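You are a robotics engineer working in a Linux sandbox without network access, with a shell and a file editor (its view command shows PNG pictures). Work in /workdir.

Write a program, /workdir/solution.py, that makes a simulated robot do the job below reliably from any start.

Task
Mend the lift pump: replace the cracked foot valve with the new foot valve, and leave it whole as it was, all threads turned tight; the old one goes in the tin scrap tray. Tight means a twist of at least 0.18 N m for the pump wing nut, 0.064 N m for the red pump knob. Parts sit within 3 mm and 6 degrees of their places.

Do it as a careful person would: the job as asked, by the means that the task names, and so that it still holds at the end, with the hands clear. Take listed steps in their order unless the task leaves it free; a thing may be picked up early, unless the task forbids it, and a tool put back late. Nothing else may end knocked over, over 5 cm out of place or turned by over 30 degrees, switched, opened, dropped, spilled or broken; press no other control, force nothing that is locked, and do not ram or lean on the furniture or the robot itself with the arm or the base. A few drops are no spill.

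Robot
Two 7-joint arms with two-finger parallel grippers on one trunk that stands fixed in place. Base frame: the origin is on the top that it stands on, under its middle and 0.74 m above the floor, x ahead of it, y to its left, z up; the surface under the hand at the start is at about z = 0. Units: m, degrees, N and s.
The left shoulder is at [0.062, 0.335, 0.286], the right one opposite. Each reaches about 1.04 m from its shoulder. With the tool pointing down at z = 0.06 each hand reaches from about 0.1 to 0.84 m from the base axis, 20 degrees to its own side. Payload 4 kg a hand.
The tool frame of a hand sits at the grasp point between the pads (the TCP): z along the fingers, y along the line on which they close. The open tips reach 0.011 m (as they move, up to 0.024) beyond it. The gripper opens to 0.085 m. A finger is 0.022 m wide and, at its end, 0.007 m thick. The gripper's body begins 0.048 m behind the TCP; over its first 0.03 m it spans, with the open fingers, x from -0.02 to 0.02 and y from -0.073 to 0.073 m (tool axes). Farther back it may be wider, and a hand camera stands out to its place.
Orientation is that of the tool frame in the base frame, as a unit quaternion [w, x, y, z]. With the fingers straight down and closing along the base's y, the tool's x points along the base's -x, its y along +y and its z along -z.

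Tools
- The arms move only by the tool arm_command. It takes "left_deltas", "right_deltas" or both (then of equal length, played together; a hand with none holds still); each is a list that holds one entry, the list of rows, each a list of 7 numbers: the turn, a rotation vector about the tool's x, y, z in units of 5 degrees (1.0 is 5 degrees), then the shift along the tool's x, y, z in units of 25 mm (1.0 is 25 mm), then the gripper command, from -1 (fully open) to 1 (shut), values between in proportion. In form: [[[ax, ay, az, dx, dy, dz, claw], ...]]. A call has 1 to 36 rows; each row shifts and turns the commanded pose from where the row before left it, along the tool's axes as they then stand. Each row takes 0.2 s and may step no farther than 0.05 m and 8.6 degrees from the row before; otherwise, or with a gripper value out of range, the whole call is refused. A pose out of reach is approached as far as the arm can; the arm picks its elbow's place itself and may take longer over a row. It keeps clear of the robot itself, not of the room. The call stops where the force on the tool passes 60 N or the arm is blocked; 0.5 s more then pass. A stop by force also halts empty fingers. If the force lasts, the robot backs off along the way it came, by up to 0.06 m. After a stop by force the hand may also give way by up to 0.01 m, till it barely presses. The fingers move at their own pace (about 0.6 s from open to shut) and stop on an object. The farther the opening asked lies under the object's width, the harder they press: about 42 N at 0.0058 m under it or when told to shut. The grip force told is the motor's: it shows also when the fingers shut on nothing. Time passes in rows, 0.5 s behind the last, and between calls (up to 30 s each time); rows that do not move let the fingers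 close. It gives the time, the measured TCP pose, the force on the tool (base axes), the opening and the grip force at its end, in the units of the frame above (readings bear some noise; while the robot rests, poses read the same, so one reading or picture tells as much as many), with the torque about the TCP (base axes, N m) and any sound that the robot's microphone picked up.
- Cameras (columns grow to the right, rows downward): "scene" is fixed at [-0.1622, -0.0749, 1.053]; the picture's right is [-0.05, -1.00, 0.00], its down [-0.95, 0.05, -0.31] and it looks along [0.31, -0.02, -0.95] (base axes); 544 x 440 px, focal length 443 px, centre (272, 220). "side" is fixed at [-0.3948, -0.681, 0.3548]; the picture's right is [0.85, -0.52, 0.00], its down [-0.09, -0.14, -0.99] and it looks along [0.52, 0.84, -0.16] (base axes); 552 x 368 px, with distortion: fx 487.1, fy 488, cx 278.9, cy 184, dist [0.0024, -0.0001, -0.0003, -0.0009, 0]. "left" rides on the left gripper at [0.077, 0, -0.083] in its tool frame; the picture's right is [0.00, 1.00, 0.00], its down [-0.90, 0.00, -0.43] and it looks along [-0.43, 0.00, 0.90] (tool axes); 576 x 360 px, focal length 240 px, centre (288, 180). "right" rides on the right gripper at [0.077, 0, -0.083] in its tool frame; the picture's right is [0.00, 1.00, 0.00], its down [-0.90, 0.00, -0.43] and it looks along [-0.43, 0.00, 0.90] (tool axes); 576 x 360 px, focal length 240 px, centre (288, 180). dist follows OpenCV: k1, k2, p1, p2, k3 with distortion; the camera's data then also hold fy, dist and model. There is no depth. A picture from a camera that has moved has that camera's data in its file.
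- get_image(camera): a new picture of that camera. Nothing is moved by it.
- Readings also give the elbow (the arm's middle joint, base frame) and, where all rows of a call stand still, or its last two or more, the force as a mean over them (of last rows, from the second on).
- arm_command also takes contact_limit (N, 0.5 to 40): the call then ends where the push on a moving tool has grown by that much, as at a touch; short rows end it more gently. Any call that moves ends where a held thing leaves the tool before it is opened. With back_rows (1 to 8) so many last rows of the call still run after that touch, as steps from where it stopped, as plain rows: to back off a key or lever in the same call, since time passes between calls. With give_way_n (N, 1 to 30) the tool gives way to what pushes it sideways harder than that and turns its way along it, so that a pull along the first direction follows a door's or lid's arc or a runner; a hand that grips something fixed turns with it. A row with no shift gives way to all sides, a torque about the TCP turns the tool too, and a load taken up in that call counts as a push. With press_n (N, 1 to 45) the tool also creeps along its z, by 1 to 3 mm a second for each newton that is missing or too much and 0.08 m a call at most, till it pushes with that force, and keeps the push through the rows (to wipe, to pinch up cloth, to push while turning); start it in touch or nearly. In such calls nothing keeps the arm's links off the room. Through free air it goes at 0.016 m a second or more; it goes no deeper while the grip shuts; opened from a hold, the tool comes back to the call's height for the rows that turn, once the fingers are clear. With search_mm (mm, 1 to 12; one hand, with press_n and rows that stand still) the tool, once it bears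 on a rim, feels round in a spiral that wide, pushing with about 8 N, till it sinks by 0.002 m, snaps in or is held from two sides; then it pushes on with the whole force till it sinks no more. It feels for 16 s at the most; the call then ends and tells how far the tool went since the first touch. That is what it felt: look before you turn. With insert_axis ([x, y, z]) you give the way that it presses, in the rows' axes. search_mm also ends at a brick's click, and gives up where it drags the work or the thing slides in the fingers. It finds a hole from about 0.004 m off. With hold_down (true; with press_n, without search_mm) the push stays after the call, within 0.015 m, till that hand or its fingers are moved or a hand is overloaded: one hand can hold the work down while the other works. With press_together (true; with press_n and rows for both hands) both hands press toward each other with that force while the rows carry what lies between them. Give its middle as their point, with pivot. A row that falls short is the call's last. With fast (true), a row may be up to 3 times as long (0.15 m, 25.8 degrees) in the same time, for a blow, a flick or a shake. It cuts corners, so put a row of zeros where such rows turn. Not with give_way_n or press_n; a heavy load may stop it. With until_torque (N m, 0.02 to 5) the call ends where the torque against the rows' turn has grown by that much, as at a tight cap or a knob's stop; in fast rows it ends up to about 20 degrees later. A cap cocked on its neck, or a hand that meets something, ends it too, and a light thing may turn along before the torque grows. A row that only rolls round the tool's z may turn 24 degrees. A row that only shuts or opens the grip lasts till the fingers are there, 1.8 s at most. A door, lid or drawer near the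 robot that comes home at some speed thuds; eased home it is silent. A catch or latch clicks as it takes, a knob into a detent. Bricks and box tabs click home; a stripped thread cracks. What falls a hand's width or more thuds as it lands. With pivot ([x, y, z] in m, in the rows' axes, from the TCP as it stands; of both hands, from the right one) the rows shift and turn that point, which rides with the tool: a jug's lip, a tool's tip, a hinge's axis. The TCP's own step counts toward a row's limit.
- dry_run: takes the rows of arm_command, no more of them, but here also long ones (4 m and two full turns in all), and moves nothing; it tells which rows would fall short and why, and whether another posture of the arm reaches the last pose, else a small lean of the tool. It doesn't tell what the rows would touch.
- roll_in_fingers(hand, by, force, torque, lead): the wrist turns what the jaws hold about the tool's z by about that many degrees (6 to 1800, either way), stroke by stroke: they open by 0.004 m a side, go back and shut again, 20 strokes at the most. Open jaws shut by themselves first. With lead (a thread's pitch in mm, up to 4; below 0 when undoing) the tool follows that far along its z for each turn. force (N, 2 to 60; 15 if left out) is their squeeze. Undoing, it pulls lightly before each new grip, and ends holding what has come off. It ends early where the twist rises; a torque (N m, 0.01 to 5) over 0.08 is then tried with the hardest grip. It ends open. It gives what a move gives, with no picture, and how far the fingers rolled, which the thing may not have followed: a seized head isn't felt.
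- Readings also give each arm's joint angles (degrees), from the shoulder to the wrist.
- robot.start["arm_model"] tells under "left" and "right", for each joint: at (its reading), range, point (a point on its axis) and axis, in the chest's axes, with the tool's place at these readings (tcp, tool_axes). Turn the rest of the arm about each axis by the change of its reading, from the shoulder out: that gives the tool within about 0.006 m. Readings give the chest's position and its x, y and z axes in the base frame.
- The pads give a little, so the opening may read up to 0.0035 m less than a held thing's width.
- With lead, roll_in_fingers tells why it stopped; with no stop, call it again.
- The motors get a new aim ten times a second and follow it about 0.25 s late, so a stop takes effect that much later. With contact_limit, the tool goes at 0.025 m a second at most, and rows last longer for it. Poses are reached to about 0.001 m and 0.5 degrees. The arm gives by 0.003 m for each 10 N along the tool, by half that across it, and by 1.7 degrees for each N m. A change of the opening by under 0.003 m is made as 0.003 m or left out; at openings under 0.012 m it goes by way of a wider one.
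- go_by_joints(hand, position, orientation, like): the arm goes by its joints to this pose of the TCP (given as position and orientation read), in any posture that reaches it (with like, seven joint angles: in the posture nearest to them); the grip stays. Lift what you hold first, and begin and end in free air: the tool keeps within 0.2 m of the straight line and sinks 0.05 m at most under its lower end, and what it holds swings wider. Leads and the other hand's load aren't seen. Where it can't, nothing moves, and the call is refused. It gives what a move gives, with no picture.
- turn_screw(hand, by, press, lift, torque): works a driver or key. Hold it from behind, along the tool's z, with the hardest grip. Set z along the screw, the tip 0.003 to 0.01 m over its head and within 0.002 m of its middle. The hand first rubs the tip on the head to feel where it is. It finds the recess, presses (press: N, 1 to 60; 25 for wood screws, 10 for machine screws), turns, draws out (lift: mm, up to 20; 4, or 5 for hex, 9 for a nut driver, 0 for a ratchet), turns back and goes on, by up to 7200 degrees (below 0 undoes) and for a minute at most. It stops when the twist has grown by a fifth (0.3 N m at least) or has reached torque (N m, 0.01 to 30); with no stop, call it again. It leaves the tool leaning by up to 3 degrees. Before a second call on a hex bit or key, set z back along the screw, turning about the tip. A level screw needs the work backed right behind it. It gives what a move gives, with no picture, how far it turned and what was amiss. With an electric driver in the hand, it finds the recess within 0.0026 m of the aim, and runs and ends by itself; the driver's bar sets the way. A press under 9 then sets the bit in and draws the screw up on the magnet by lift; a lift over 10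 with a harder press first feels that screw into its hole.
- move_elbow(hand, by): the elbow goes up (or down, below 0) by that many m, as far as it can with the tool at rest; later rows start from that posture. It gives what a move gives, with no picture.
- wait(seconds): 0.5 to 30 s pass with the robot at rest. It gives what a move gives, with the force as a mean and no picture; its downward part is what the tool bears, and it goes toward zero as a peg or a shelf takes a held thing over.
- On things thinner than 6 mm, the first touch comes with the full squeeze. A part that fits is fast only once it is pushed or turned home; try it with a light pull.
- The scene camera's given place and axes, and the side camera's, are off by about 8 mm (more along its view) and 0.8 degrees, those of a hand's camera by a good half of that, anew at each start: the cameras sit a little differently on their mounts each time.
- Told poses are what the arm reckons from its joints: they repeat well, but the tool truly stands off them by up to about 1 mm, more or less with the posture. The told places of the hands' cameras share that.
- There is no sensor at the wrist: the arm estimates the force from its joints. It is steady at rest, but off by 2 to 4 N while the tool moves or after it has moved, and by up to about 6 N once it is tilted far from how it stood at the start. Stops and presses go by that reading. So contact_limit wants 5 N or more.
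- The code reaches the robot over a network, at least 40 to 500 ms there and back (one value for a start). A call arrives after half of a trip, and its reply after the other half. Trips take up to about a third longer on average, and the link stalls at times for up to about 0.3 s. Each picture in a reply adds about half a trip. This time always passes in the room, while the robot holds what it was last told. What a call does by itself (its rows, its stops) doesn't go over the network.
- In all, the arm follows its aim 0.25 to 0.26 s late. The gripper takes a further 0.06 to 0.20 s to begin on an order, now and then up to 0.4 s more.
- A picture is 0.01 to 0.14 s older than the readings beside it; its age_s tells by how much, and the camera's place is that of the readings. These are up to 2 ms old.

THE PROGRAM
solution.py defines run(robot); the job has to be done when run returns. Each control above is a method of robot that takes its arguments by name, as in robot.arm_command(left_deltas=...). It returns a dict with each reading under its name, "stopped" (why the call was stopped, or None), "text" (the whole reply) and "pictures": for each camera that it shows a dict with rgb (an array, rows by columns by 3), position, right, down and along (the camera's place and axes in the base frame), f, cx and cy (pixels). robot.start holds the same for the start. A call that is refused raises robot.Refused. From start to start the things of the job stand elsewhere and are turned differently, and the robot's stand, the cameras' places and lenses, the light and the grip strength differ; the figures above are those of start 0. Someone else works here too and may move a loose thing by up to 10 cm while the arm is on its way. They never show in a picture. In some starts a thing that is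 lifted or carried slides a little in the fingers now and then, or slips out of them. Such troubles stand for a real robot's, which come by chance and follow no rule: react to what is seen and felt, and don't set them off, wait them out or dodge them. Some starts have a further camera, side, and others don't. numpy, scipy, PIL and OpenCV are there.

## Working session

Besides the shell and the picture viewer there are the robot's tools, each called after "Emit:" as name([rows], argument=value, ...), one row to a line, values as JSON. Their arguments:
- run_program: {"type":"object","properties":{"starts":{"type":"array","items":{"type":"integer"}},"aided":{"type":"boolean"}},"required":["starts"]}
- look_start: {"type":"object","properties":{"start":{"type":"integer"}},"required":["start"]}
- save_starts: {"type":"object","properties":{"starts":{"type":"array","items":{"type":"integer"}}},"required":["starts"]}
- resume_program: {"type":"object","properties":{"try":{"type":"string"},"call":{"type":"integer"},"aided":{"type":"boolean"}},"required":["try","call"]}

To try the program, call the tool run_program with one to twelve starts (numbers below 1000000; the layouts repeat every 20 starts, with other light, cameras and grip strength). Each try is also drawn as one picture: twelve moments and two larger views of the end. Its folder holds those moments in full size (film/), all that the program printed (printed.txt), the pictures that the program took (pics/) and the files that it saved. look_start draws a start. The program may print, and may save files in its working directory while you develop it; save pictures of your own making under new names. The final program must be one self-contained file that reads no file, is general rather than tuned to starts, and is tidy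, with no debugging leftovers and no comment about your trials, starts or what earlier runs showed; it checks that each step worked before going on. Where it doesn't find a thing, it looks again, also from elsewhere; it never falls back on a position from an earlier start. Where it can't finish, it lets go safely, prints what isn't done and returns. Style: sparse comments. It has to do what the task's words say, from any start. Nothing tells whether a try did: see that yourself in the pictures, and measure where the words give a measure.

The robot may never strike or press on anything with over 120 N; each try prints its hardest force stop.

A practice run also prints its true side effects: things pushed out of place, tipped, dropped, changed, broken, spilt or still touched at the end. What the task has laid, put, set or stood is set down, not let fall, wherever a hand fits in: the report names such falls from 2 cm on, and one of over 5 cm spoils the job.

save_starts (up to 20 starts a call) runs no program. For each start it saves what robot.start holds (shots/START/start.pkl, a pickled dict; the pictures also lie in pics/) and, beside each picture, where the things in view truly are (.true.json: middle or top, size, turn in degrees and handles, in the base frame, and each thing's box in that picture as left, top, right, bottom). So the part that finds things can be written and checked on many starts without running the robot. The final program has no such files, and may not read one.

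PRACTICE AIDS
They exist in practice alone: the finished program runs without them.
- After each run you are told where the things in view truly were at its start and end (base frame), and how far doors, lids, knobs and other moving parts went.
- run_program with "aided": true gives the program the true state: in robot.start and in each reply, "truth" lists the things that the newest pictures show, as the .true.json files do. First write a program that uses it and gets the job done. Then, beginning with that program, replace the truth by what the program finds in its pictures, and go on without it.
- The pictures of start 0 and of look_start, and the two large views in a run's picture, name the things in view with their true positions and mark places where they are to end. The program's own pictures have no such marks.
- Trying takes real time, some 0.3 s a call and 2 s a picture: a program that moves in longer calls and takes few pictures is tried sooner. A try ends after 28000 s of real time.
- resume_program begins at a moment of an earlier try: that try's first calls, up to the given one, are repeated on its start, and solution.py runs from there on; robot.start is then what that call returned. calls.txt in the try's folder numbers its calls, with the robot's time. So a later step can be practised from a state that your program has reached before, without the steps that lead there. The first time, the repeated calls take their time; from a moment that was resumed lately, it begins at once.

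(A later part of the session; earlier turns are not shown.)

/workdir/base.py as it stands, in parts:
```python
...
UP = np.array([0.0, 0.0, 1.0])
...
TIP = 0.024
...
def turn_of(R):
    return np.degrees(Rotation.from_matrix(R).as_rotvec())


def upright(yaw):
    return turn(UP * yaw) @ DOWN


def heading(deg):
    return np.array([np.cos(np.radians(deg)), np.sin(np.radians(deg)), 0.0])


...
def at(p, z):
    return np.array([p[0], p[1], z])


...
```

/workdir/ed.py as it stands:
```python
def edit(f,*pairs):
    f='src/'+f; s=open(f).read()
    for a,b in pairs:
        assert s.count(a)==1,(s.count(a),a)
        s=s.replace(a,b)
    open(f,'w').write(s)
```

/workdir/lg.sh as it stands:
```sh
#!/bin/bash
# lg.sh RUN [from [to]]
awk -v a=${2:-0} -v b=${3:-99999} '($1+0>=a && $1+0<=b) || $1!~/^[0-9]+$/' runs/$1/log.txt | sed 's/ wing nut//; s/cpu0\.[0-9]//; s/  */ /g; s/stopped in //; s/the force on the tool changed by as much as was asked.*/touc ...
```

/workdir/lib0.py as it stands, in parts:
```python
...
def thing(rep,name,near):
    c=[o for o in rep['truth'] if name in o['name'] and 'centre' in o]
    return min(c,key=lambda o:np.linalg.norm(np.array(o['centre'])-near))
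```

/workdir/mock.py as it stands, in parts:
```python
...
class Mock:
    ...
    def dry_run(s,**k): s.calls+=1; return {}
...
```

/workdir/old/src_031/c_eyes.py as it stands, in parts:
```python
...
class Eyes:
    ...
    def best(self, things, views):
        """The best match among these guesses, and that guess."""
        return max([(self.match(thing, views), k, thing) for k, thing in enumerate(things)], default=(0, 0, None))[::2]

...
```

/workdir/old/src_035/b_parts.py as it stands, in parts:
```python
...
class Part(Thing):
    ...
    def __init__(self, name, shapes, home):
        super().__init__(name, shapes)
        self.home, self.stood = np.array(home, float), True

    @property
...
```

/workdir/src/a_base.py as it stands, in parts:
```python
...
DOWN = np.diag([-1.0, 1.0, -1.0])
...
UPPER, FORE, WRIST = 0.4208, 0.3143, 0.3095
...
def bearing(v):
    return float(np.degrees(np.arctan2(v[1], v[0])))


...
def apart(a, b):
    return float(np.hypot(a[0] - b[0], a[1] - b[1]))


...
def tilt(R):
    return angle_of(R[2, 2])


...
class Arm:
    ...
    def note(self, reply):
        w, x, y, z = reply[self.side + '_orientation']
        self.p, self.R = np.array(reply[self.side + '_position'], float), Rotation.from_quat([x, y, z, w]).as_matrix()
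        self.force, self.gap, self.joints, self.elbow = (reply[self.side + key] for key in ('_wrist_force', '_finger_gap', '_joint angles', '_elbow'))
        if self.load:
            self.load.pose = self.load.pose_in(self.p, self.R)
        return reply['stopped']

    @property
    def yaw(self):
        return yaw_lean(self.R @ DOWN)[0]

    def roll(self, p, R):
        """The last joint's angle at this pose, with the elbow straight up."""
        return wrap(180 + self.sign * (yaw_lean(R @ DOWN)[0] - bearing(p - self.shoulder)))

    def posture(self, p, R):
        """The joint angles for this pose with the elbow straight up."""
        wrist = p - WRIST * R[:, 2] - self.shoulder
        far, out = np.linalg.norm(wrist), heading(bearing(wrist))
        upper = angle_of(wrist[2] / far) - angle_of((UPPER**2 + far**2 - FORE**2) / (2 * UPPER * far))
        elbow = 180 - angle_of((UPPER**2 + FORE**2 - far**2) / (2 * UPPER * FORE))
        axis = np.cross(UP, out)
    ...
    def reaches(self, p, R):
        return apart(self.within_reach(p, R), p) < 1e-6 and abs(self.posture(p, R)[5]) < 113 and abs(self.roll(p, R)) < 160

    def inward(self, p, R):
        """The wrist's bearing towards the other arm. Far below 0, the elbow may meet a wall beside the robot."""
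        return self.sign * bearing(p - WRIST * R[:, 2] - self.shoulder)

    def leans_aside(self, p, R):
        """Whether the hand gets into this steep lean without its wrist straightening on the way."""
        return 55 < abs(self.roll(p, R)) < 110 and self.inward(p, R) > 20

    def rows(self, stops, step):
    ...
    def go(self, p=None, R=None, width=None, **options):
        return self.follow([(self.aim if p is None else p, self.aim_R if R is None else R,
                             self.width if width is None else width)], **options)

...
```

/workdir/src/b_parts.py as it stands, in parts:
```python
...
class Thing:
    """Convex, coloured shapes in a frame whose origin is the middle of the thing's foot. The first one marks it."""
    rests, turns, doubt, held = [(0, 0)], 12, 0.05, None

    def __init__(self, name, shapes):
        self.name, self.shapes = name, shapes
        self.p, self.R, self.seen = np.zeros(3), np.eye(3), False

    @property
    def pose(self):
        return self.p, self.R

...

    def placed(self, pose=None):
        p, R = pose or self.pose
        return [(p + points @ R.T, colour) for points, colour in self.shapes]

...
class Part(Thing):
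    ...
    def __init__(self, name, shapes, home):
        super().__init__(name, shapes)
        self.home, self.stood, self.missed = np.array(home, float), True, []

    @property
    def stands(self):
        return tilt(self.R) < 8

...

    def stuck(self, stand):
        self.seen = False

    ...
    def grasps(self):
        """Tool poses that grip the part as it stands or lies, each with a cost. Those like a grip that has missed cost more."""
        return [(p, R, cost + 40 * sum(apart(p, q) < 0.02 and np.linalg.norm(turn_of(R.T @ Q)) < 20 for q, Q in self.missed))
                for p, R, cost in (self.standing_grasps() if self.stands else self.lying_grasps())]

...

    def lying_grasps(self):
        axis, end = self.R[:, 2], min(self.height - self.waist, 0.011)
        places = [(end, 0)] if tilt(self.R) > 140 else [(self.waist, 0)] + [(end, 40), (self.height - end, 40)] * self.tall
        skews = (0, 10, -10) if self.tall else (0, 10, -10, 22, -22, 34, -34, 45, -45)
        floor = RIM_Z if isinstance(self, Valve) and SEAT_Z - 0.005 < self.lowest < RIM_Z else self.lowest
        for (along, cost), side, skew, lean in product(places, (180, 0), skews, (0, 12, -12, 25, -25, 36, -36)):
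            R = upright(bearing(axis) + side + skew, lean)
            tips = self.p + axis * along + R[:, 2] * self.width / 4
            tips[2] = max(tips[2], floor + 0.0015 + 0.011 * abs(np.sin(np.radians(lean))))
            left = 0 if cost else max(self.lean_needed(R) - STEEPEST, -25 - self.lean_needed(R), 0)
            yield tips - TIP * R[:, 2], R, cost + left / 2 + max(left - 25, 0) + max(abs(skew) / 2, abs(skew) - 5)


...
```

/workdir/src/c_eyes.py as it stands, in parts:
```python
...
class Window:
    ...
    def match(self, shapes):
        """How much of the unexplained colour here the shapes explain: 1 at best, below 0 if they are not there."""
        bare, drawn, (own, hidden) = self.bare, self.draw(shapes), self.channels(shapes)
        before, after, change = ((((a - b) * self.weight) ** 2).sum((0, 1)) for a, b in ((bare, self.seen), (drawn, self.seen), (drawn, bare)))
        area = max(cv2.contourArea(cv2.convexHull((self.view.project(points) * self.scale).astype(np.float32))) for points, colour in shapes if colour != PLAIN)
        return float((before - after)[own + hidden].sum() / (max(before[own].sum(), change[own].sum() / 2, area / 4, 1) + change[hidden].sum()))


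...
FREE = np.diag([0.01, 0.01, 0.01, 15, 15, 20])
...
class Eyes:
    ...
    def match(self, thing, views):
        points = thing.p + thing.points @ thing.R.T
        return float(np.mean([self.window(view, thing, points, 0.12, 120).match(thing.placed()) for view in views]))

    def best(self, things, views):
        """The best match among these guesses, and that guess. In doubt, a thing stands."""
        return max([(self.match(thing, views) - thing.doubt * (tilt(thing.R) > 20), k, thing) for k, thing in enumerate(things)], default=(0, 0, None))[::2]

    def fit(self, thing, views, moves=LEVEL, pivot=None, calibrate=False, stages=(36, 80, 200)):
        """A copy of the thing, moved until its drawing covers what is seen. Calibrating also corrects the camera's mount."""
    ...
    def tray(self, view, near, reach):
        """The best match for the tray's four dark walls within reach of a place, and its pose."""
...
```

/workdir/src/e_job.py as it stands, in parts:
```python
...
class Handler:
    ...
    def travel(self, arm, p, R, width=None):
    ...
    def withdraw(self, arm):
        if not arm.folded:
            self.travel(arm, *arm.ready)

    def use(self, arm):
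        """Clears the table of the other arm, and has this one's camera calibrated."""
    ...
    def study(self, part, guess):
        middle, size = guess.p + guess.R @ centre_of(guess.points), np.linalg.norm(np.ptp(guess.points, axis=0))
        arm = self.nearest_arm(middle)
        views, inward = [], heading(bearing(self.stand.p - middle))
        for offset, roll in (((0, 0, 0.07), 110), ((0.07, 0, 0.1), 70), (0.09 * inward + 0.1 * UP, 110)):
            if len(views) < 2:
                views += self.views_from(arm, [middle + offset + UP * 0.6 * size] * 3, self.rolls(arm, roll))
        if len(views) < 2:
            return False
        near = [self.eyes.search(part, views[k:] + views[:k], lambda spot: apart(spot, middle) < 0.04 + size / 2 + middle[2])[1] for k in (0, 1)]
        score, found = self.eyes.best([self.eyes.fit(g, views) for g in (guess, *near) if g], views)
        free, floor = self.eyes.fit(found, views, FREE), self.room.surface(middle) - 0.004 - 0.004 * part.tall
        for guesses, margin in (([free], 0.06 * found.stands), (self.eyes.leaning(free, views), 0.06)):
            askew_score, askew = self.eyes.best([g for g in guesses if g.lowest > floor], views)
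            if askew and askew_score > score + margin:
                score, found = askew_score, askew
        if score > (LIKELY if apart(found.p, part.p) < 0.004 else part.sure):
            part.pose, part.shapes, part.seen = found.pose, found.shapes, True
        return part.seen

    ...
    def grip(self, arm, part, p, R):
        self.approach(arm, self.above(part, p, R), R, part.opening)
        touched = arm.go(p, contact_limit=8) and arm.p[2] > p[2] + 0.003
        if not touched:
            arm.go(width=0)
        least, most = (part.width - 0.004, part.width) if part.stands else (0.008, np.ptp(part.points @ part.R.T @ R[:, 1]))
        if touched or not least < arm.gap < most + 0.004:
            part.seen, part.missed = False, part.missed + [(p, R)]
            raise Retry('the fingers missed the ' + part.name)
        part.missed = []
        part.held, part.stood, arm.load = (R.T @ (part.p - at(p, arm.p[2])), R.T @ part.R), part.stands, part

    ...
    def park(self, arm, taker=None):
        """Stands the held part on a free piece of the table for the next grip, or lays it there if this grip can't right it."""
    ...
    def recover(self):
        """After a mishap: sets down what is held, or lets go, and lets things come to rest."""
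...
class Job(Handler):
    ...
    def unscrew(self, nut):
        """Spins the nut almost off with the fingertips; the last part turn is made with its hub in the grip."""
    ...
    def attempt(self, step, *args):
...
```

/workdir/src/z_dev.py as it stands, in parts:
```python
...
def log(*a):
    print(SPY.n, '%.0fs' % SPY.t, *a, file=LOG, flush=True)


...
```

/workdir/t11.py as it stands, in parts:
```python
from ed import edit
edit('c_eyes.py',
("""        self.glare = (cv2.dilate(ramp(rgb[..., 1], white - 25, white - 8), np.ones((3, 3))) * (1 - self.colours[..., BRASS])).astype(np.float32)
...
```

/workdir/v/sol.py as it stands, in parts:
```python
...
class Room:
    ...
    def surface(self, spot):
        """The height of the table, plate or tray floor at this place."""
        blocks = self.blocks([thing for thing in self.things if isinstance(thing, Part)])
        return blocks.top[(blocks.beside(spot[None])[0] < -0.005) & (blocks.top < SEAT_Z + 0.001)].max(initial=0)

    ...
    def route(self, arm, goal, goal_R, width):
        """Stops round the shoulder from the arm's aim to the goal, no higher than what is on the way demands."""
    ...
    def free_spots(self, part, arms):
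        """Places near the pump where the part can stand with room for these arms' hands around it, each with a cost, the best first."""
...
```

```bash
cd /workdir && W=200 ./lg.sh 050_start13 583 | grep -vE "match|hunt|pull|stop: row 1 " | head -70; cat t51.py; cat hook_topple.py; cat build.py
```

```text
583 1043s examine 1.0 second [344. -9. 5.8] y-66 t95 ERR [ 1.8 1.6 -2.1] dy-16.3 (true y130 t90) | l g56.4 F[2 1 2] 
586 1051s grip RAISED Retry the fingers missed the second
586 1051s start_thread RAISED Retry the fingers missed the second
586 1051s fasten RAISED Retry the fingers missed the second
589 1056s recover | l g12.0 F[3 1 0] 
601 1072s study 1.0 second [331.1 19.3 8.3] y-154 t120 ERR [ 0.9 0.9 -4.1] dy-1.0 (true y27 t117) | l g84.9 F[2 1 3] cpu2.4
608 1091s examine 1.0 second [330.1 14.2 8.3] y-154 t120 ERR [-0.3 -4.3 -4.1] dy-0.5 (true y27 t117) | r g56.4 F[-1 -2 0] 
611 1102s grip second [330.1 14.2 8.3] y-154 t120 ERR [-0.3 -4.3 -4.1] dy-0.5 (true y27 t117) | r g14.0 F[-1 0 2] 
618 1116s check_grip second [100.7 142.1 52.4] y86 t21 ERR [ 2.2 -4.3 9.7] dy-8.1 (true y-86 t59) | r g14.0 F[ 1 -1 -1] 
620 1119s lower RAISED Retry the second slipped out
622 1124s stand_up RAISED Retry the second slipped out
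622 1124s start_thread RAISED Retry the second slipped out
622 1124s fasten RAISED Retry the second slipped out
625 1129s recover | r g12.0 F[ 0 0 -1] 
639 1150s study 1.0 second [120.9 144.3 7.2] y119 t90 ERR [ 0.1 -0.4 0.3] dy-17.8 (true y-43 t90) | r g85.1 F[ 0 0 -1] cpu2.5
642 1159s examine 1.0 second [120.2 143.6 7.2] y121 t90 ERR [-0.8 -0.9 0.3] dy-16.3 (true y-43 t90) | r g56.4 F[ 0 -1 0] 
644 1167s stop: row 4 (right): touch
644 1167s grip RAISED Retry the fingers missed the second
644 1167s start_thread RAISED Retry the fingers missed the second
644 1167s fasten RAISED Retry the fingers missed the second
647 1172s recover | r g68.3 F[ 1 -1 0] 
659 1190s study 1.0 second [120.6 144.4 7.4] y119 t91 ERR [-0.1 -0.4 0.3] dy-18.2 (true y-43 t90) | r g85.1 F[-1 0 0] cpu2.2
662 1199s examine 1.0 second [120.5 144.1 7.4] y120 t91 ERR [-0.3 -0.6 0.3] dy-17.4 (true y-43 t90) | r g56.4 F[ 0 -1 2] 
665 1207s grip second [120.5 144.1 7.4] y120 t91 ERR [-0.3 -0.6 0.3] dy-17.4 (true y-43 t90) | r g17.7 F[ 1 -1 4] 
672 1218s check_grip second [102.9 137.1 57.6] y76 t47 ERR [-0.3 -6.1 2.2] dy-27.2 (true y-77 t63) | r g17.7 F[-1 -2 -2] 
674 1222s lower 0.002 second [102.8 135.9 8.5] y76 t47 ERR [ -0.3 -7.4 -47. ] dy-27.3 (true y-77 t63) | r g17.7 F[-1 -2 0] 
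677 1225s release second [102.8 135.9 0. ] y76 t0 ERR [ -2.2 -15.1 -52. ] dy-27.3 (true y-77 t63) | r g36.1 F[ 0 -2 0] 
694 1251s study 1.0 second [114.4 140.6 9.6] y123 t119 ERR [-0.6 -0.1 -2.8] dy-0.1 (true y-57 t117) | r g85.1 F[ 0 0 -2] cpu2.0
694 1251s stand_up second [114.4 140.6 9.6] y123 t119 ERR [-0.6 -0.1 -2.8] dy-0.1 (true y-57 t117) | r g85.1 F[ 0 0 -2] cpu3.0
697 1260s examine 1.0 second [113.3 140.1 9.6] y124 t119 ERR [-1.8 -0.5 -2.8] dy0.9 (true y-57 t117) | r g56.4 F[0 0 0] 
700 1269s grip second [113.3 140.1 9.6] y124 t119 ERR [-1.8 -0.5 -2.8] dy0.9 (true y-57 t117) | r g37.5 F[-1 -1 0] 
705 1275s check_grip second [320.8 46.3 40.9] y122 t107 ERR [-0. -0. -1.4] dy-5.7 (true y-52 t104) | r g37.5 F[0 0 0] 
707 1279s lower -0.0026 second [322.5 48.1 7.8] y127 t107 ERR [ 1.7 1.8 -34.4] dy-1.3 (true y-52 t104) | r g37.5 F[-1 -2 5] 
709 1282s release second [322.5 48.1 0. ] y127 t0 ERR [ -6.5 -4.9 -28. ] dy-1.3 (true y-52 t104) | r g55.9 F[-1 -1 0] 
721 1298s study 1.0 second [324. 49.7 11.2] y130 t122 ERR [ 0.3 0.5 -1.7] dy2.2 (true y-52 t117) | r g85.1 F[0 0 0] cpu2.1
724 1306s examine 1.0 second [323.2 49. 11.2] y130 t122 ERR [-0.5 -0.2 -1.7] dy1.9 (true y-52 t117) | r g55.9 F[-1 -1 0] 
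727 1312s grip second [323.2 49. 11.2] y130 t122 ERR [-0.5 -0.2 -1.7] dy1.9 (true y-52 t117) | r g38.0 F[0 0 0] 
734 1326s check_grip second [ 97.8 144. 56.4] y82 t45 ERR [ 2.6 -1. 0.2] dy-6.8 (true y-91 t39) | r g38.0 F[-1 -2 -2] 
736 1329s lower 0.0173 second [ 96.6 144.6 22.7] y91 t45 ERR [ 1.4 -0.3 -33.5] dy2.4 (true y-91 t39) | r g38.0 F[-1 -1 1] 
739 1332s release second [ 96.6 144.6 0. ] y91 t0 ERR [ -6.4 -0.4 -53. ] dy2.4 (true y-91 t39) | r g56.4 F[-1 -2 1] 
756 1359s study 1.0 second [ 86.7 140.7 5.2] y-94 t85 ERR [-1. -0. -0.9] dy-15.0 (true y-79 t90) | r g85.1 F[ 0 -1 -2] cpu2.2
756 1359s stand_up second [ 86.7 140.7 5.2] y-94 t85 ERR [-1. -0. -0.9] dy-15.0 (true y-79 t90) | r g85.1 F[ 0 -1 -2] cpu3.2
759 1363s examine 1.0 second [ 87.1 141.1 5.2] y-94 t85 ERR [-0.5 0.2 -0.9] dy-14.5 (true y-79 t90) | r g56.4 F[1 0 0] 
762 1369s grip second [ 87.1 141.1 5.2] y-94 t85 ERR [-0.5 0.2 -0.9] dy-14.5 (true y-79 t90) | r g14.0 F[-2 -2 10] 
769 1385s check_grip second [102.8 144.1 50.7] y71 t8 ERR [ 6.4 -6. 2.6] dy11.5 (true y60 t60) | r g14.0 F[-1 0 -1] 
771 1389s lower 0.0046 second [102.5 143.7 5.7] y71 t8 ERR [ 6.1 -6.3 -42.4] dy11.4 (true y60 t60) | r g14.0 F[-1 -2 -1] 
774 1393s release second [102.5 143.7 0. ] y71 t0 ERR [ 4.5 -6.3 -48. ] dy11.4 (true y60 t60) | r g34.0 F[-1 -3 -1] 
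787 1416s study 1.0 second [ 90.4 146.3 9.5] y-143 t113 ERR [-1.1 -0.2 -1.9] dy6.4 (true y31 t117) | r g85.1 F[ 0 -1 0] cpu1.4
787 1416s stand_up second [ 90.4 146.3 9.5] y-143 t113 ERR [-1.1 -0.2 -1.9] dy6.4 (true y31 t117) | r g85.1 F[ 0 -1 0] cpu2.3
790 1422s examine 1.0 second [ 92.1 144.6 9.5] y-145 t113 ERR [ 1.1 -1.7 -1.9] dy3.6 (true y31 t117) | r g56.4 F[ 1 -1 0] 
793 1428s grip second [ 92.1 144.6 9.5] y-145 t113 ERR [ 1.1 -1.7 -1.9] dy3.6 (true y31 t117) | r g14.0 F[ 0 -2 2] 
796 1430s dry: right hand would fall short: row 5, 6, 7, 8, 9, 10, 11, 12, 13, 14, 15, 16, 17, 18, 19, 20, 21, 22 (row 5: the arm would meet the other arm; short by 0.001 m and 5.0 degrees; another po
798 1433s REFUSED go_by_joints it found no way there; nothing moved
798 1433s stand_up RAISED Refused it found no way there; nothing moved
798 1433s start_thread RAISED Refused it found no way there; nothing moved
798 1433s fasten RAISED Refused it found no way there; nothing moved
799 1435s recover RAISED Retry the second did not come up: the arm falls short
800 1436s recover RAISED Retry the second did not come up: the arm falls short
801 1437s recover RAISED Retry the second did not come up: the arm falls short
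802 1438s recover RAISED Retry the second did not come up: the arm falls short
803 1439s recover RAISED Retry the second did not come up: the arm falls short
804 1439s dry: right hand would fall short: row 2, 3, 4, 5, 6, 7, 8, 9, 10, 11, 12, 13, 14, 15, 16, 17, 18, 19, 20, 21, 22, 23, 24, 25 (row 2: the arm would meet the other arm; short by 0.036 m and 6.
806 1440s REFUSED go_by_joints it found no way there; nothing moved
"""stand-up feasibility: for each layout, part, arm and lean"""
import mock, numpy as np, types
S=mock.S
for n in range(20):
    m=mock.Mock(n); job=S.Job(m); out=[]
    for a,b in((job.stand,m.stand),(job.tray,m.tray),(job.leaflet,m.leaf)): a.pose,a.seen=b.pose,True
    job.worker=min(job.arms,key=lambda arm:abs(S.apart(job.stand.p,arm.shoulder)-.45)-.03*arm.sign)
    job.new.p,job.new.seen=m.O[5].p,True
    for part in(*job.nuts,job.plunger,job.barrel):
        part.p=job.room.free_spots(part,[job.worker])[0][0]; part.R=job.stand.R; part.seen=True
    for part in(job.barrel,job.plunger,job.nuts[0]):
        keep=part.pose
        for arm in sorted(job.arms,key=lambda a:a is not job.worker):
            R=S.upright(0,65); part.held=(R.T@(-S.UP*part.waist+S.TIP*R[:,2]*.6),R.T); arm.load=part
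            spots=job.room.free_spots(part,[arm,job.worker])[:720:6]
            tools=[S.upright(y,65) for y in range(0,360,15)]
            poses=[(*part.tool_for(*job.resting(part,spot,R@part.held[1])),c) for spot,c in spots for R in tools if arm.leans_aside(spot,R)]
            try:
                _,p,R=job.best([arm],poses,part.opening); c=next(c for q,Q,c in poses if q is p)
                out.append('%s%s f%.0f c%.0f'%(part.name[0],arm.side[0],1000*job.room.blocks().clearance(p,R,part.opening),c-spots[0][1]))
            except S.Failed: out.append(part.name[0]+arm.side[0]+' NONE')
            part.held=arm.load=None
    print(n,' | '.join(out))
PLAN = [([0.3, 0.136, 0.004], None), ([0.182, 0.245, 0.004], 'barrel'), ([0.115, 0.208, 0.004], 'plunger'), ([0.675, 0.173, 0.004], 'barrel'), ([0.222, 0.343, 0.004], None), ([0.16, 0.197, 0.004], 'plunger x'), ([0.315, 0.228, 0.004], None), ([0.634, 0.019, 0.004], 'plunger'), ([0.271, 0.398, 0.004], 'plunger'), ([0.209, 0.237, 0.004], None), ([0.563, 0.173, 0.004], None), ([0.259, 0.219, 0.004], 'barrel'), ([0.164, 0.176, 0.004], 'plunger x'), ([0.255, 0.273, 0.004], 'barrel'), ([0.17, 0.187, 0.004], None), ([0.295, 0.34, 0.004], None), ([0.325, 0.286, 0.004], None), ([0.227, 0.334, 0.004], None), ([0.252, 0.253, 0.004], None), ([0.353, 0.287, 0.004], None)]
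_check = Job.check_grip
def _cg(self, arm):
    part = arm.load
    name = min(PLAN, key=lambda x: apart(x[0], self.tray.p))[1] or 'none'
    if part.name == name.split()[0] and not getattr(self, 'done', False):
        self.done = True
        R0 = arm.aim_R
        arm.go(R=arm.aim_R @ turn([42, 0, 0] if name.endswith(' x') else [0, 48, 0]))
        arm.load, part.held, part.seen = None, None, False
        arm.go(width=OPEN)
        arm.go(arm.aim + UP * 0.1)
        arm.go(R=R0)
        log('TOPPLED', name)
        raise Retry('test drop')
    return _check(self, arm)
Job.check_grip = _cg

_scrap = Job.scrap
def scrap(self):
    raise Failed('test over')
Job.scrap = scrap
"""build.py [final | dev [hookfile] | resume RUN STEP [hookfile]]"""
import sys, pickle, base64
a=sys.argv[1:] or ['final']
src=''.join(open('src/%s.py'%n).read() for n in('a_base','b_parts','c_eyes','d_room','e_job'))
if a[0]!='final':
    for line,call in(("            push, way = -ahead @ arm.force, ahead @ (arm.p - start)\n","            self.felt(nut, push, way, wing)\n"),("            push = heading(nut.yaw + by - 90) @ arm.force\n","            log('   spin %.0f push %.1f' % (by - seat, push))\n")):
        assert line in src; src=src.replace(line,line+call)
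    src+=open('src/z_dev.py').read()
    rest=a[1:]
    if a[0]=='resume':
        k=int(a[2].split(':')[0]); n,blob=pickle.load(open('runs/%s/snaps.pkl'%a[1],'rb'))[k]; rest=a[3:]
        if ':' in a[2]: n=int(a[2].split(':')[1]); blob=next(q['state'] for q in pickle.load(open('runs/%s/shots.pkl'%a[1],'rb')) if q['n']==n)
        st={s+key:v for s in('left','right') for key,v in(('_orientation',[1,0,0,0]),('_position',[0,0,0]),('_wrist_force',[0,0,0]),('_finger_gap',0),('_joint angles',[0]*7),('_elbow',[0,0,0]))}; st['stopped']=None
        src+='\nSNAP = %r\n'%((k,n,base64.b64encode(blob),st),); print('resume at call',n)
    for f in rest: src+='\n'+open(f).read()
open('solution.py','w').write(src); compile(src,'solution.py','exec')
```

```bash
cd /workdir && W=260 ./lg.sh 050_start13 404 407; W=260 ./lg.sh 050_start13 457 460;  W=260 ./lg.sh 050_start13 734 738; sed -n '405,408p;735,738p' runs/050_start13/calls.txt | cut -c1-300; grep -h "lower ->" runs/0{44,46,47,48,49,50}_*/log.txt | awk '$5>0.009' | cut -c1-170
```

```text
404 730s match 0.35 of 1 first
404 730s check_grip first [ 284. -125.2 50. ] y145 t0 ERR [ 2. -0.2 -1. ] dy-3.2 (true y148 t2) | r g14.5 F[ 0 -1 -2] 
406 733s lower 0.0375 first [ 284.3 -126.5 37.5] y145 t0 ERR [ 2.3 -1.4 -13.5] dy-3.2 (true y148 t2) | r g14.5 F[ 1 -2 1] 
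457 817s match 0.02 of 1 first
457 817s check_grip first [373.3 187.1 51.6] y71 t11 ERR [ 4.1 0.1 18.4] dy73.9 (true y-3 t133) | r g3.9 F[ 0 -2 -2] 
459 820s stop: row 1 (right): touch
459 820s lower 0.0253 first [373.4 187.1 26.9] y71 t11 ERR [ 4.1 0. -6.3] dy73.8 (true y-3 t133) | r g3.9 F[-1 -2 0] 
734 1326s match 0.88 of 1 second
734 1326s check_grip second [ 97.8 144. 56.4] y82 t45 ERR [ 2.6 -1. 0.2] dy-6.8 (true y-91 t39) | r g38.0 F[-1 -2 -2] 
736 1329s lower 0.0173 second [ 96.6 144.6 22.7] y91 t45 ERR [ 1.4 -0.3 -33.5] dy2.4 (true y-91 t39) | r g38.0 F[-1 -1 1] 
405 732.0 s arm_command
406 733.0 s arm_command
407 734.2 s arm_command
408 735.4 s arm_command
735 1327.7 s arm_command
736 1328.8 s arm_command
737 1330.2 s arm_command
738 1331.2 s arm_command
406 733s lower -> 0.0375 first wing nut [ 284.3 -126.5   37.5] y145 t0 ERR [  2.3  -1.4 -13.5] dy-3.2 (true y148 t2) | r g14.5 F[ 1 -2  1] cpu0.0
459 820s lower -> 0.0253 first wing nut [373.4 187.1  26.9] y71 t11 ERR [ 4.1  0.  -6.3] dy73.8 (true y-3 t133) | r g3.9 F[-1 -2  0] cpu0.0
736 1329s lower -> 0.0173 second wing nut [ 96.6 144.6  22.7] y91 t45 ERR [  1.4  -0.3 -33.5] dy2.4 (true y-91 t39) | r g38.0 F[-1 -1  1] cpu0.0
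66 126s lower -> 0.0138 first wing nut [331.2  54.9  13.8] y-120 t0 ERR [  3.2   3.9 -10.2] dy1.6 (true y58 t118) | r g15.0 F[-1 -2  1] cpu0.0
358 583s lower -> 0.0113 second wing nut [225.6 200.6  11.5] y-109 t0 ERR [  0.7  11.6 -28.5] dy-26.1 (true y97 t20) | r g10.1 F[0 2 3] cpu0.0grep: runs/044_*/log.txt: No such file or directory
grep: runs/046_*/log.txt: No such file or directory
```

```bash
cd /workdir && cat > hook_probe.py <<'E'
def long_rows(arm, stops):
    p, R, out = arm.aim, arm.aim_R, []
    for q, Q in stops:
        out.append([*map(float, turn_of(R.T @ Q) / 5), *map(float, R.T @ (q - p) / 0.025), 0.0]); p, R = q, Q
    return out

def probe(self):
    res = []
    for arm in self.arms:
        self.withdraw(arm)
    for arm in self.arms[:1]:
        self.use(arm)
        for r in (0.28, 0.33, 0.38, 0.45, 0.52, 0.6):
            for az in (-20, 10, 30, 50, 70, 85):
                for roll in (-110, -85, -60, 60, 85, 110):
                    spot = at(arm.shoulder + r * heading(az * arm.sign), 0.016)
                    yaw = az * arm.sign + arm.sign * (roll - 180)
                    R = upright(yaw, 65); p = spot - TIP * R[:, 2]
                    if not (arm.reaches(p, R) and arm.reaches(p + 0.05 * UP, R)):
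                        continue
                    over, plumb = at(p, 0.1), upright(yaw)
                    a = self.room.route(arm, over, plumb, 0.05)
                    a = [s[:2] for s in a[::max(1, len(a) // 12)]] + [(over, plumb)]
                    keep = arm.aim, arm.aim_R
                    arm.aim, arm.aim_R = over, plumb
                    b = [s[:2] for s in self.room.route(arm, p + 0.05 * UP, R, 0.05)] + [(p, R)]
                    arm.aim, arm.aim_R = keep
                    t = self.robot.dry_run(**{arm.side + '_deltas': [long_rows(arm, a + b)]})['text']
                    w = p - WRIST * R[:, 2] - arm.shoulder
                    log('P', arm.side, r, az, roll, 'inward %.0f level %.3f far %.3f' % (arm.inward(p, R), np.hypot(*w[:2]), np.linalg.norm(w)), np.round(arm.posture(p, R)).astype(int), len(a), len(a + b), t[:420].replace('\n', ' '))
Job.run = probe
E
python3 build.py dev hook_probe.py
```

```text
(no output)
```

Emit:
run_program(starts=[13], aided=true)

```text
start 13: the program ran to its end; ended at 38 s after 77 calls; force stops 0; side effects: none; picture: runs/051_start13/film.png
truly, at the start (base frame, m): new foot valve middle [0.243, -0.303, 0.011], turned 83.0 degrees; pump barrel middle [0.19, 0.055, 0.075], turned -90.0 degrees; pump plunger middle [0.21, 0.055, 0.119], turned -90.0 degrees; white rod guide middle [0.21, 0.055, 0.123], turned -90.0 degrees; pump cover middle [0.21, 0.055, 0.142], turned -90.0 degrees; pump wing nut middle [0.21, 0.111, 0.153], turned -90.0 degrees; pump wing nut middle [0.21, -0.001, 0.153], turned -90.0 degrees; red pump knob middle [0.21, 0.055, 0.195], turned -90.0 degrees; tin scrap tray top [0.255, 0.273, 0.004], turned -98.0 degrees; leaflet middle [0.512, -0.072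, 0.133], turned -84.0 degrees; tin scrap tray middle [0.255, 0.273, 0.012], turned -98.0 degrees
truly, at the end (base frame, m): new foot valve middle [0.243, -0.303, 0.011], turned 83.0 degrees; pump barrel middle [0.19, 0.055, 0.075], turned -90.0 degrees; pump plunger middle [0.21, 0.055, 0.119], turned -90.0 degrees; white rod guide middle [0.21, 0.055, 0.123], turned -90.0 degrees; pump cover middle [0.21, 0.055, 0.142], turned -90.0 degrees; pump wing nut middle [0.21, 0.111, 0.153], turned -90.0 degrees; pump wing nut middle [0.21, -0.001, 0.153], turned -90.0 degrees; red pump knob middle [0.21, 0.055, 0.195], turned -90.0 degrees; tin scrap tray top [0.255, 0.273, 0.004], turned -98.0 degrees; leaflet middle [0.512, -0.072, 0.133], turned -84.0 degrees
all last):
  File "solution.py", line 1693, in run
    job.run()
    ~~~~~~~^^
  File "solution.py", line 1728, in probe
    t = self.robot.dry_run(**{arm.side + '_deltas': [long_rows(arm, a + b)]})['text']
        ~~~~~~~~~~~~~~~~~~^^^^^^^^^^^^^^^^^^^^^^^^^^^^^^^^^^^^^^^^^^^^^^^^^^^
  File "solution.py", line 1546, in f
    r = getattr(s.r, name)(**k)
           ~~~~~~~~~~~~^^
Refused: the rows must be a list of 1 to 36 entries
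```

```bash
cd /workdir && grep " P " runs/051_start13/log.txt | cut -d' ' -f4- | cut -c1-330 | head -80; sed -i 's|a\[::max(1, len(a) // 12)\]|a[::len(a) // 10 + 1]|; s|b = \[s\[:2\] for s in self.room.route(arm, p + 0.05 \* UP, R, 0.05)\] + \[(p, R)\]|b = [s[:2] for s in self.room.route(arm, p + 0.05 * UP, R, 0.05)][:22] + [(p + 0.025 * UP, R), (p, R)]|' hook_probe.py
```

```text
right 0.28 -20 -110 inward 17 level 0.477 far 0.494 [  17   66    0   97    0   80 -114] 21 32 every row is in reach
right 0.28 -20 -85 inward 30 level 0.394 far 0.414 [ 30  64   0 113   0  67 -89] 18 29 every row is in reach
right 0.28 -20 -60 inward 44 level 0.292 far 0.319 [ 44  66   0 131   0  56 -64] 15 26 every row is in reach
right 0.28 -20 60 inward -84 level 0.292 far 0.319 [-84  66   0 131   0  56  64] 10 21 every row is in reach
right 0.28 -20 85 inward -70 level 0.394 far 0.414 [-70  64   0 113   0  67  89] 13 24 every row is in reach
right 0.28 -20 110 inward -57 level 0.477 far 0.494 [-57  66   0  97   0  80 114] 16 27 every row is in reach
right 0.28 10 -110 inward 47 level 0.477 far 0.494 [  47   66    0   97    0   80 -114] 17 28 every row is in reach
right 0.28 10 -85 inward 60 level 0.394 far 0.414 [ 60  64   0 113   0  67 -89] 14 25 every row is in reach
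right 0.28 10 -60 inward 74 level 0.292 far 0.319 [ 74  66   0 131   0  56 -64] 11 22 every row is in reach
right 0.28 10 60 inward -54 level 0.292 far 0.319 [-54  66   0 131   0  56  64] 13 24 every row is in reach
right 0.28 10 85 inward -40 level 0.394 far 0.414 [-40  64   0 113   0  67  89] 17 28 every row is in reach
right 0.28 10 110 inward -27 level 0.477 far 0.494 [-27  66   0  97   0  80 114] 20 31 every row is in reach
right 0.28 30 -110 inward 67 level 0.477 far 0.494 [  67   66    0   97    0   80 -114] 15 26 every row is in reach
right 0.28 30 -85 inward 80 level 0.394 far 0.414 [ 80  64   0 113   0  67 -89] 12 23 every row is in reach
right 0.28 30 -60 inward 94 level 0.292 far 0.319 [ 94  66   0 131   0  56 -64] 10 23 right hand would fall short: row 20, 21, 22, 23 (row 20: the arm would meet the robot's body; short by 0.0 m and 9.0 degrees; another posture of the arm reaches the last pose)
right 0.28 30 60 inward -34 level 0.292 far 0.319 [-34  66   0 131   0  56  64] 16 27 every row is in reach
right 0.28 30 85 inward -20 level 0.394 far 0.414 [-20  64   0 113   0  67  89] 19 30 every row is in reach
right 0.28 30 110 inward -7 level 0.477 far 0.494 [ -7  66   0  97   0  80 114] 20 31 every row is in reach
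right 0.28 50 -110 inward 87 level 0.477 far 0.494 [  87   66    0   97    0   80 -114] 13 24 every row is in reach
right 0.28 50 -85 inward 100 level 0.394 far 0.414 [100  64   0 113   0  67 -89] 14 27 right hand would fall short: row 23, 24, 26, 27 (row 23: the arm would meet the robot's body; short by 0.001 m and 7.0 degrees; no clear posture reaches the last pose from here; it does with the tool turned by [-10.0, -6.0, -10.0] degrees abou
right 0.28 50 -60 inward 114 level 0.292 far 0.319 [114  66   0 131   0  56 -64] 14 27 every row is in reach
right 0.28 50 60 inward -14 level 0.292 far 0.319 [-14  66   0 131   0  56  64] 19 30 every row is in reach
right 0.28 50 85 inward 0 level 0.394 far 0.414 [  0  64   0 113   0  67  89] 20 31 every row is in reach
right 0.28 50 110 inward 13 level 0.477 far 0.494 [ 13  66   0  97   0  80 114] 23 34 every row is in reach
right 0.28 70 -110 inward 107 level 0.477 far 0.494 [ 107   66    0   97    0   80 -114] 17 30 right hand would fall short: row 29, 30 (row 29: the arm would meet the robot's body; short by 0.01 m and 0.0 degrees; no clear posture reaches the last pose from here; it does with the tool turned by [-5.0, 4.0, -14.0] degrees about t
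right 0.28 70 -85 inward 120 level 0.394 far 0.414 [120  64   0 113   0  67 -89] 17 30 right hand would fall short: row 23, 24, 25, 26, 27, 28, 29, 30 (row 23: the arm would meet the robot's body; short by 0.006 m and 6.0 degrees; no clear posture reaches the last pose from here; it does with the tool turned by [12.0, -3.0, 27.0
right 0.28 70 -60 inward 134 level 0.292 far 0.319 [134  66   0 131   0  56 -64] 17 30 every row is in reach
right 0.28 70 60 inward 6 level 0.292 far 0.319 [  6  66   0 131   0  56  64] 21 32 every row is in reach
right 0.28 70 85 inward 20 level 0.394 far 0.414 [ 20  64   0 113   0  67  89] 22 33 every row is in reach
right 0.28 70 110 inward 33 level 0.477 far 0.494 [ 33  66   0  97   0  80 114] 14 25 every row is in reach
right 0.28 85 -110 inward 122 level 0.477 far 0.494 [ 122   66    0   97    0   80 -114] 19 33 right hand would fall short: row 24, 25, 26, 27, 28, 29, 30, 31, 32, 33 (row 24: the arm would meet the robot's body; short by 0.0 m and 4.0 degrees; no clear posture reaches the last pose from here)
right 0.28 85 -85 inward 135 level 0.394 far 0.414 [135  64   0 113   0  67 -89] 19 33 right hand would fall short: row 26, 28, 29, 30, 31, 32, 33 (row 26: the arm would meet the robot's body; short by 0.001 m and 7.0 degrees; no clear posture reaches the last pose from here)
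right 0.28 85 -60 inward 149 level 0.292 far 0.319 [149  66   0 131   0  56 -64] 19 33 right hand would fall short: row 32, 33 (row 32: the arm would meet the robot's body; short by 0.075 m and 0.0 degrees; no clear posture reaches the last pose from here)
right 0.28 85 60 inward 21 level 0.292 far 0.319 [ 21  66   0 131   0  56  64] 21 32 every row is in reach
right 0.28 85 85 inward 35 level 0.394 far 0.414 [ 35  64   0 113   0  67  89] 24 35 every row is in reach
right 0.28 85 110 inward 48 level 0.477 far 0.494 [ 48  66   0  97   0  80 114] 16 30 every row is in reach
right 0.33 -20 -110 inward 13 level 0.518 far 0.534 [  13   68    0   88    0   85 -113] 21 32 every row is in reach
right 0.33 -20 -85 inward 25 level 0.428 far 0.447 [ 25  64   0 107   0  71 -89] 18 29 every row is in reach
right 0.33 -20 -60 inward 36 level 0.317 far 0.342 [ 36  65   0 127   0  60 -63] 15 26 every row is in reach
right 0.33 -20 60 inward -76 level 0.317 far 0.342 [-76  65   0 127   0  60  63] 10 21 every row is in reach
right 0.33 -20 85 inward -65 level 0.428 far 0.447 [-65  64   0 107   0  71  89] 13 24 every row is in reach
right 0.33 -20 110 inward -53 level 0.518 far 0.534 [-53  68   0  88   0  85 113] 16 27 every row is in reach
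right 0.33 10 -110 inward 43 level 0.518 far 0.534 [  43   68    0   88    0   85 -113] 17 28 every row is in reach
right 0.33 10 -85 inward 55 level 0.428 far 0.447 [ 55  64   0 107   0  71 -89] 14 25 every row is in reach
right 0.33 10 -60 inward 66 level 0.317 far 0.342 [ 66  65   0 127   0  60 -63] 11 22 every row is in reach
right 0.33 10 60 inward -46 level 0.317 far 0.342 [-46  65   0 127   0  60  63] 13 24 every row is in reach
right 0.33 10 85 inward -35 level 0.428 far 0.447 [-35  64   0 107   0  71  89] 17 28 every row is in reach
right 0.33 10 110 inward -23 level 0.518 far 0.534 [-23  68   0  88   0  85 113] 20 31 every row is in reach
right 0.33 30 -110 inward 63 level 0.518 far 0.534 [  63   68    0   88    0   85 -113] 15 26 every row is in reach
right 0.33 30 -85 inward 75 level 0.428 far 0.447 [ 75  64   0 107   0  71 -89] 12 23 every row is in reach
right 0.33 30 -60 inward 86 level 0.317 far 0.342 [ 86  65   0 127   0  60 -63] 10 21 right hand would fall short: row 20, 21 (row 20: the arm would meet the robot's body; short by 0.001 m and 3.0 degrees; another posture of the arm reaches the last pose)
right 0.33 30 60 inward -26 level 0.317 far 0.342 [-26  65   0 127   0  60  63] 16 27 every row is in reach
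right 0.33 30 85 inward -15 level 0.428 far 0.447 [-15  64   0 107   0  71  89] 19 30 every row is in reach
right 0.33 30 110 inward -3 level 0.518 far 0.534 [ -3  68   0  88   0  85 113] 20 31 every row is in reach
right 0.33 50 -110 inward 83 level 0.518 far 0.534 [  83   68    0   88    0   85 -113] 14 25 every row is in reach
right 0.33 50 -85 inward 95 level 0.428 far 0.447 [ 95  64   0 107   0  71 -89] 13 26 every row is in reach
right 0.33 50 -60 inward 106 level 0.317 far 0.342 [106  65   0 127   0  60 -63] 13 26 right hand would fall short: row 22, 23, 25, 26 (row 22: the arm would meet the robot's body; short by 0.001 m and 6.0 degrees; no clear posture reaches the last pose from here; it does with the tool turned by [6.0, -1.0, 14.0] degrees about t
right 0.33 50 60 inward -6 level 0.317 far 0.342 [ -6  65   0 127   0  60  63] 19 30 every row is in reach
right 0.33 50 85 inward 5 level 0.428 far 0.447 [  5  64   0 107   0  71  89] 20 31 every row is in reach
right 0.33 50 110 inward 17 level 0.518 far 0.534 [ 17  68   0  88   0  85 113] 23 34 every row is in reach
right 0.33 70 -110 inward 103 level 0.518 far 0.534 [ 103   68    0   88    0   85 -113] 17 30 every row is in reach
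right 0.33 70 -85 inward 115 level 0.428 far 0.447 [115  64   0 107   0  71 -89] 17 30 right hand would fall short: row 23, 24, 25, 26, 27, 28, 29, 30 (row 23: the arm would meet the robot's body; short by 0.0 m and 6.0 degrees; no clear posture reaches the last pose from here; it does with the tool turned by [-12.0, 3.0, -27.0]
right 0.33 70 -60 inward 126 level 0.317 far 0.342 [126  65   0 127   0  60 -63] 17 30 right hand would fall short: row 30 (row 30: the arm would meet the robot's body; short by 0.041 m and 0.0 degrees; no clear posture reaches the last pose from here; it does with the tool turned by [6.0, 1.0, 14.0] degrees about the base axes)
right 0.33 70 60 inward 14 level 0.317 far 0.342 [ 14  65   0 127   0  60  63] 21 32 every row is in reach
right 0.33 70 85 inward 25 level 0.428 far 0.447 [ 25  64   0 107   0  71  89] 22 33 every row is in reach
right 0.33 70 110 inward 37 level 0.518 far 0.534 [ 37  68   0  88   0  85 113] 14 25 every row is in reach
right 0.33 85 -110 inward 118 level 0.518 far 0.534 [ 118   68    0   88    0   85 -113] 19 33 right hand would fall short: row 25, 26, 27, 28, 29, 30, 31, 32, 33 (row 25: the arm would meet the robot's body; short by 0.001 m and 6.0 degrees; no clear posture reaches the last pose from here)
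right 0.33 85 -85 inward 130 level 0.428 far 0.447 [130  64   0 107   0  71 -89] 19 33 right hand would fall short: row 24, 25, 26, 27, 28, 29, 30, 31, 32, 33 (row 24: the arm would meet the robot's body; short by 0.001 m and 5.0 degrees; no clear posture reaches the last pose from here)
right 0.33 85 -60 inward 141 level 0.317 far 0.342 [141  65   0 127   0  60 -63] 19 33 right hand would fall short: row 27, 28, 29, 30, 31, 32, 33 (row 27: the arm would meet the robot's body; short by 0.001 m and 5.0 degrees; no clear posture reaches the last pose from here)
```

```bash
cd /workdir && export OMP_NUM_THREADS=1 OPENBLAS_NUM_THREADS=1 && cat > e4.py <<'E'
from ed import edit
edit('a_base.py',
 ('''        """Whether the hand gets into this steep lean without its wrist straightening on the way."""
        return 55 < abs(self.roll(p, R)) < 110 and self.inward(p, R) > 20
''','''        """Whether the hand gets into this steep lean clear of the robot, and without its wrist straightening on the way."""
        return 55 < abs(self.roll(p, R)) < 110 and 20 < self.inward(p, R) < 78 and self.inward(p, DOWN) < 72
'''))
edit('b_parts.py',
 ('''        return [(p, R, cost + 40 * sum(apart(p, q) < 0.02 and np.linalg.norm(turn_of(R.T @ Q)) < 20 for q, Q in self.missed))
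''','''        return [(p, R, cost + 40 * sum(apart(p, q) < 0.02 and np.linalg.norm(turn_of(R.T @ Q)) < 20 for q, Q, _ in self.missed))
'''),
 ('''    rests, turns, doubt, held = [(0, 0)], 12, 0.05, None
''','''    rests, turns, doubt, held, missed = [(0, 0)], 12, 0.05, None, ()
'''),
 ('''        self.home, self.stood, self.missed = np.array(home, float), True, []
''','''        self.home, self.stood = np.array(home, float), True
'''),
 ('''    def placed(self, pose=None):
''','''    @property
    def handicap(self):
        """In doubt, a thing stands; less so each time that the fingers have missed it standing."""
        return self.doubt * (1 - sum(stood for *_, stood in self.missed)) * (tilt(self.R) > 20)

    def placed(self, pose=None):
'''),
 ('''    def stuck(self, stand):
        self.seen = apart(''','''    def lying_grasps(self):
        """On its side it is best pinched by the ends of its wings, which lie so low that the fingertips have to graze the table."""
        flat, slope = 65 < tilt(self.R) < 140, max(tilt(self.R) - 92, 0)
        tips = at(self.p + self.R[:, 2] * 0.013, self.lowest - 0.0025 + 0.011 * np.sin(np.radians(slope)))
        for (side, lean, cost), skew in product(((180, -slope, 0), (0, slope, 30)) * flat, (0, 8, -8)):
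            R = upright(bearing(self.R[:, 2]) + side + skew, lean)
            yield tips - TIP * R[:, 2], R, cost + abs(skew)
        for p, R, cost in super().lying_grasps():
            yield p, R, cost + 60 * flat

    def stuck(self, stand):
        self.seen = apart('''))
edit('c_eyes.py',
 ('''        """The best match among these guesses, and that guess. In doubt, a thing stands."""
        return max([(self.match(thing, views) - thing.doubt * (tilt(thing.R) > 20), k, thing)''','''        """The best match among these guesses, and that guess."""
        return max([(self.match(thing, views) - thing.handicap, k, thing)'''))
edit('e_job.py',
 ('''part.missed + [(p, R)]''','''(*part.missed, (p, R, part.stands))'''),
 ('''        part.missed = []
''','''        part.missed = ()
'''),
 ('''        free, floor = self.eyes.fit(found, views, FREE), self.room.surface(middle) - 0.004 - 0.004 * part.tall
''','''        free, floor = self.eyes.fit(found, views, FREE), self.room.surface(middle)
'''),
 ('''if g.lowest > floor], views)''','''if g.lowest > floor - 0.004 - 0.004 * part.tall], views)'''),
 ('''                score, found = askew_score, askew
''','''                score, found = askew_score, askew
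        if abs(found.lowest - floor) < 0.004:
            found.p = found.p + UP * (floor - found.lowest)
'''))
E
python3 e4.py && python3 build.py final && python3 t51.py
cat > hook_nut.py <<'E'
def nut_trials(self):
    self.attempt(self.survey)
    rng = np.random.default_rng(int(abs(self.tray.p[0]) * 1e7))
    nut = self.nuts[0]
    arm = self.unscrew(nut)
    for k in range(NUT_N):
        spot = self.room.free_spots(nut, [arm])[rng.integers(150)][0]
        self.travel(arm, at(spot, rng.uniform(0.07, 0.13)), upright(bearing(spot - arm.shoulder) + 180 + rng.uniform(-90, 90), rng.uniform(25, 45)))
        arm.load, nut.held, nut.seen = None, None, False
        arm.go(width=0.04)
        log('TOPPLED', k)
        self.recover()
        t0 = SPY.t
        try:
            arm = self.attempt(self.fetch, nut)
        except Failed as e:
            log('TRIAL FAILED', e)
            return
        log('TRIAL', k, 'took %.0f s' % (SPY.t - t0))
    self.park(arm)
NUT_N = 6
Job.run = nut_trials
E
python3 build.py dev hook_nut.py
```

```text
0 bl f15 c4 | br f13 c0 | pl f56 c0 | pr f65 c0 | fl f16 c5 | fr f4 c1
1 br f14 c0 | bl f5 c7 | pr f24 c9 | pl f30 c0 | fr f2 c8 | fl f5 c3
2 br f4 c5 | bl f4 c13 | pr f21 c0 | pl f32 c0 | fr NONE | fl f5 c9
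3 bl f27 c1 | br f17 c0 | pl f36 c0 | pr f68 c0 | fl f4 c2 | fr f7 c10
4 br f17 c2 | bl f8 c0 | pr f49 c1 | pl f26 c0 | fr f6 c9 | fl f2 c1
5 br f12 c0 | bl f-4 c22 | pr f25 c6 | pl f26 c0 | fr f-2 c7 | fl f-3 c3
6 br f22 c0 | bl f13 c0 | pr f26 c0 | pl f62 c0 | fr f5 c3 | fl f7 c9
7 bl f19 c0 | br f14 c3 | pl f80 c1 | pr f41 c0 | fl f8 c0 | fr f8 c3
8 br f24 c1 | bl f16 c1 | pr f68 c0 | pl f25 c0 | fr f4 c9 | fl f5 c16
9 br f15 c0 | bl f4 c0 | pr f28 c4 | pl f36 c0 | fr f3 c3 | fl f5 c1
10 br f12 c6 | bl f9 c4 | pr f27 c0 | pl f62 c0 | fr f8 c1 | fl f-4 c0
11 br f4 c15 | bl f4 c7 | pr f41 c0 | pl f37 c0 | fr f-5 c3 | fl f5 c11
12 br f20 c0 | bl f11 c6 | pr f42 c1 | pl f36 c0 | fr f-5 c7 | fl f5 c1
13 br f4 c6 | bl f2 c5 | pr f10 c0 | pl f29 c0 | fr NONE | fl f4 c8
14 br f8 c1 | bl f15 c7 | pr f49 c0 | pl f36 c0 | fr f7 c10 | fl f8 c9
15 br f7 c0 | bl f2 c3 | pr f23 c0 | pl f28 c0 | fr f-2 c6 | fl f-2 c5
16 br f30 c3 | bl f11 c12 | pr f27 c4 | pl f27 c0 | fr f9 c10 | fl f-1 c1
17 br f20 c0 | bl f10 c7 | pr f68 c3 | pl f42 c0 | fr f4 c0 | fl f5 c2
18 br f4 c20 | bl f18 c0 | pr f56 c0 | pl f26 c1 | fr f-5 c12 | fl f5 c6
19 br f26 c0 | bl f17 c0 | pr f50 c7 | pl f55 c0 | fr f3 c1 | fl f5 c0
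```

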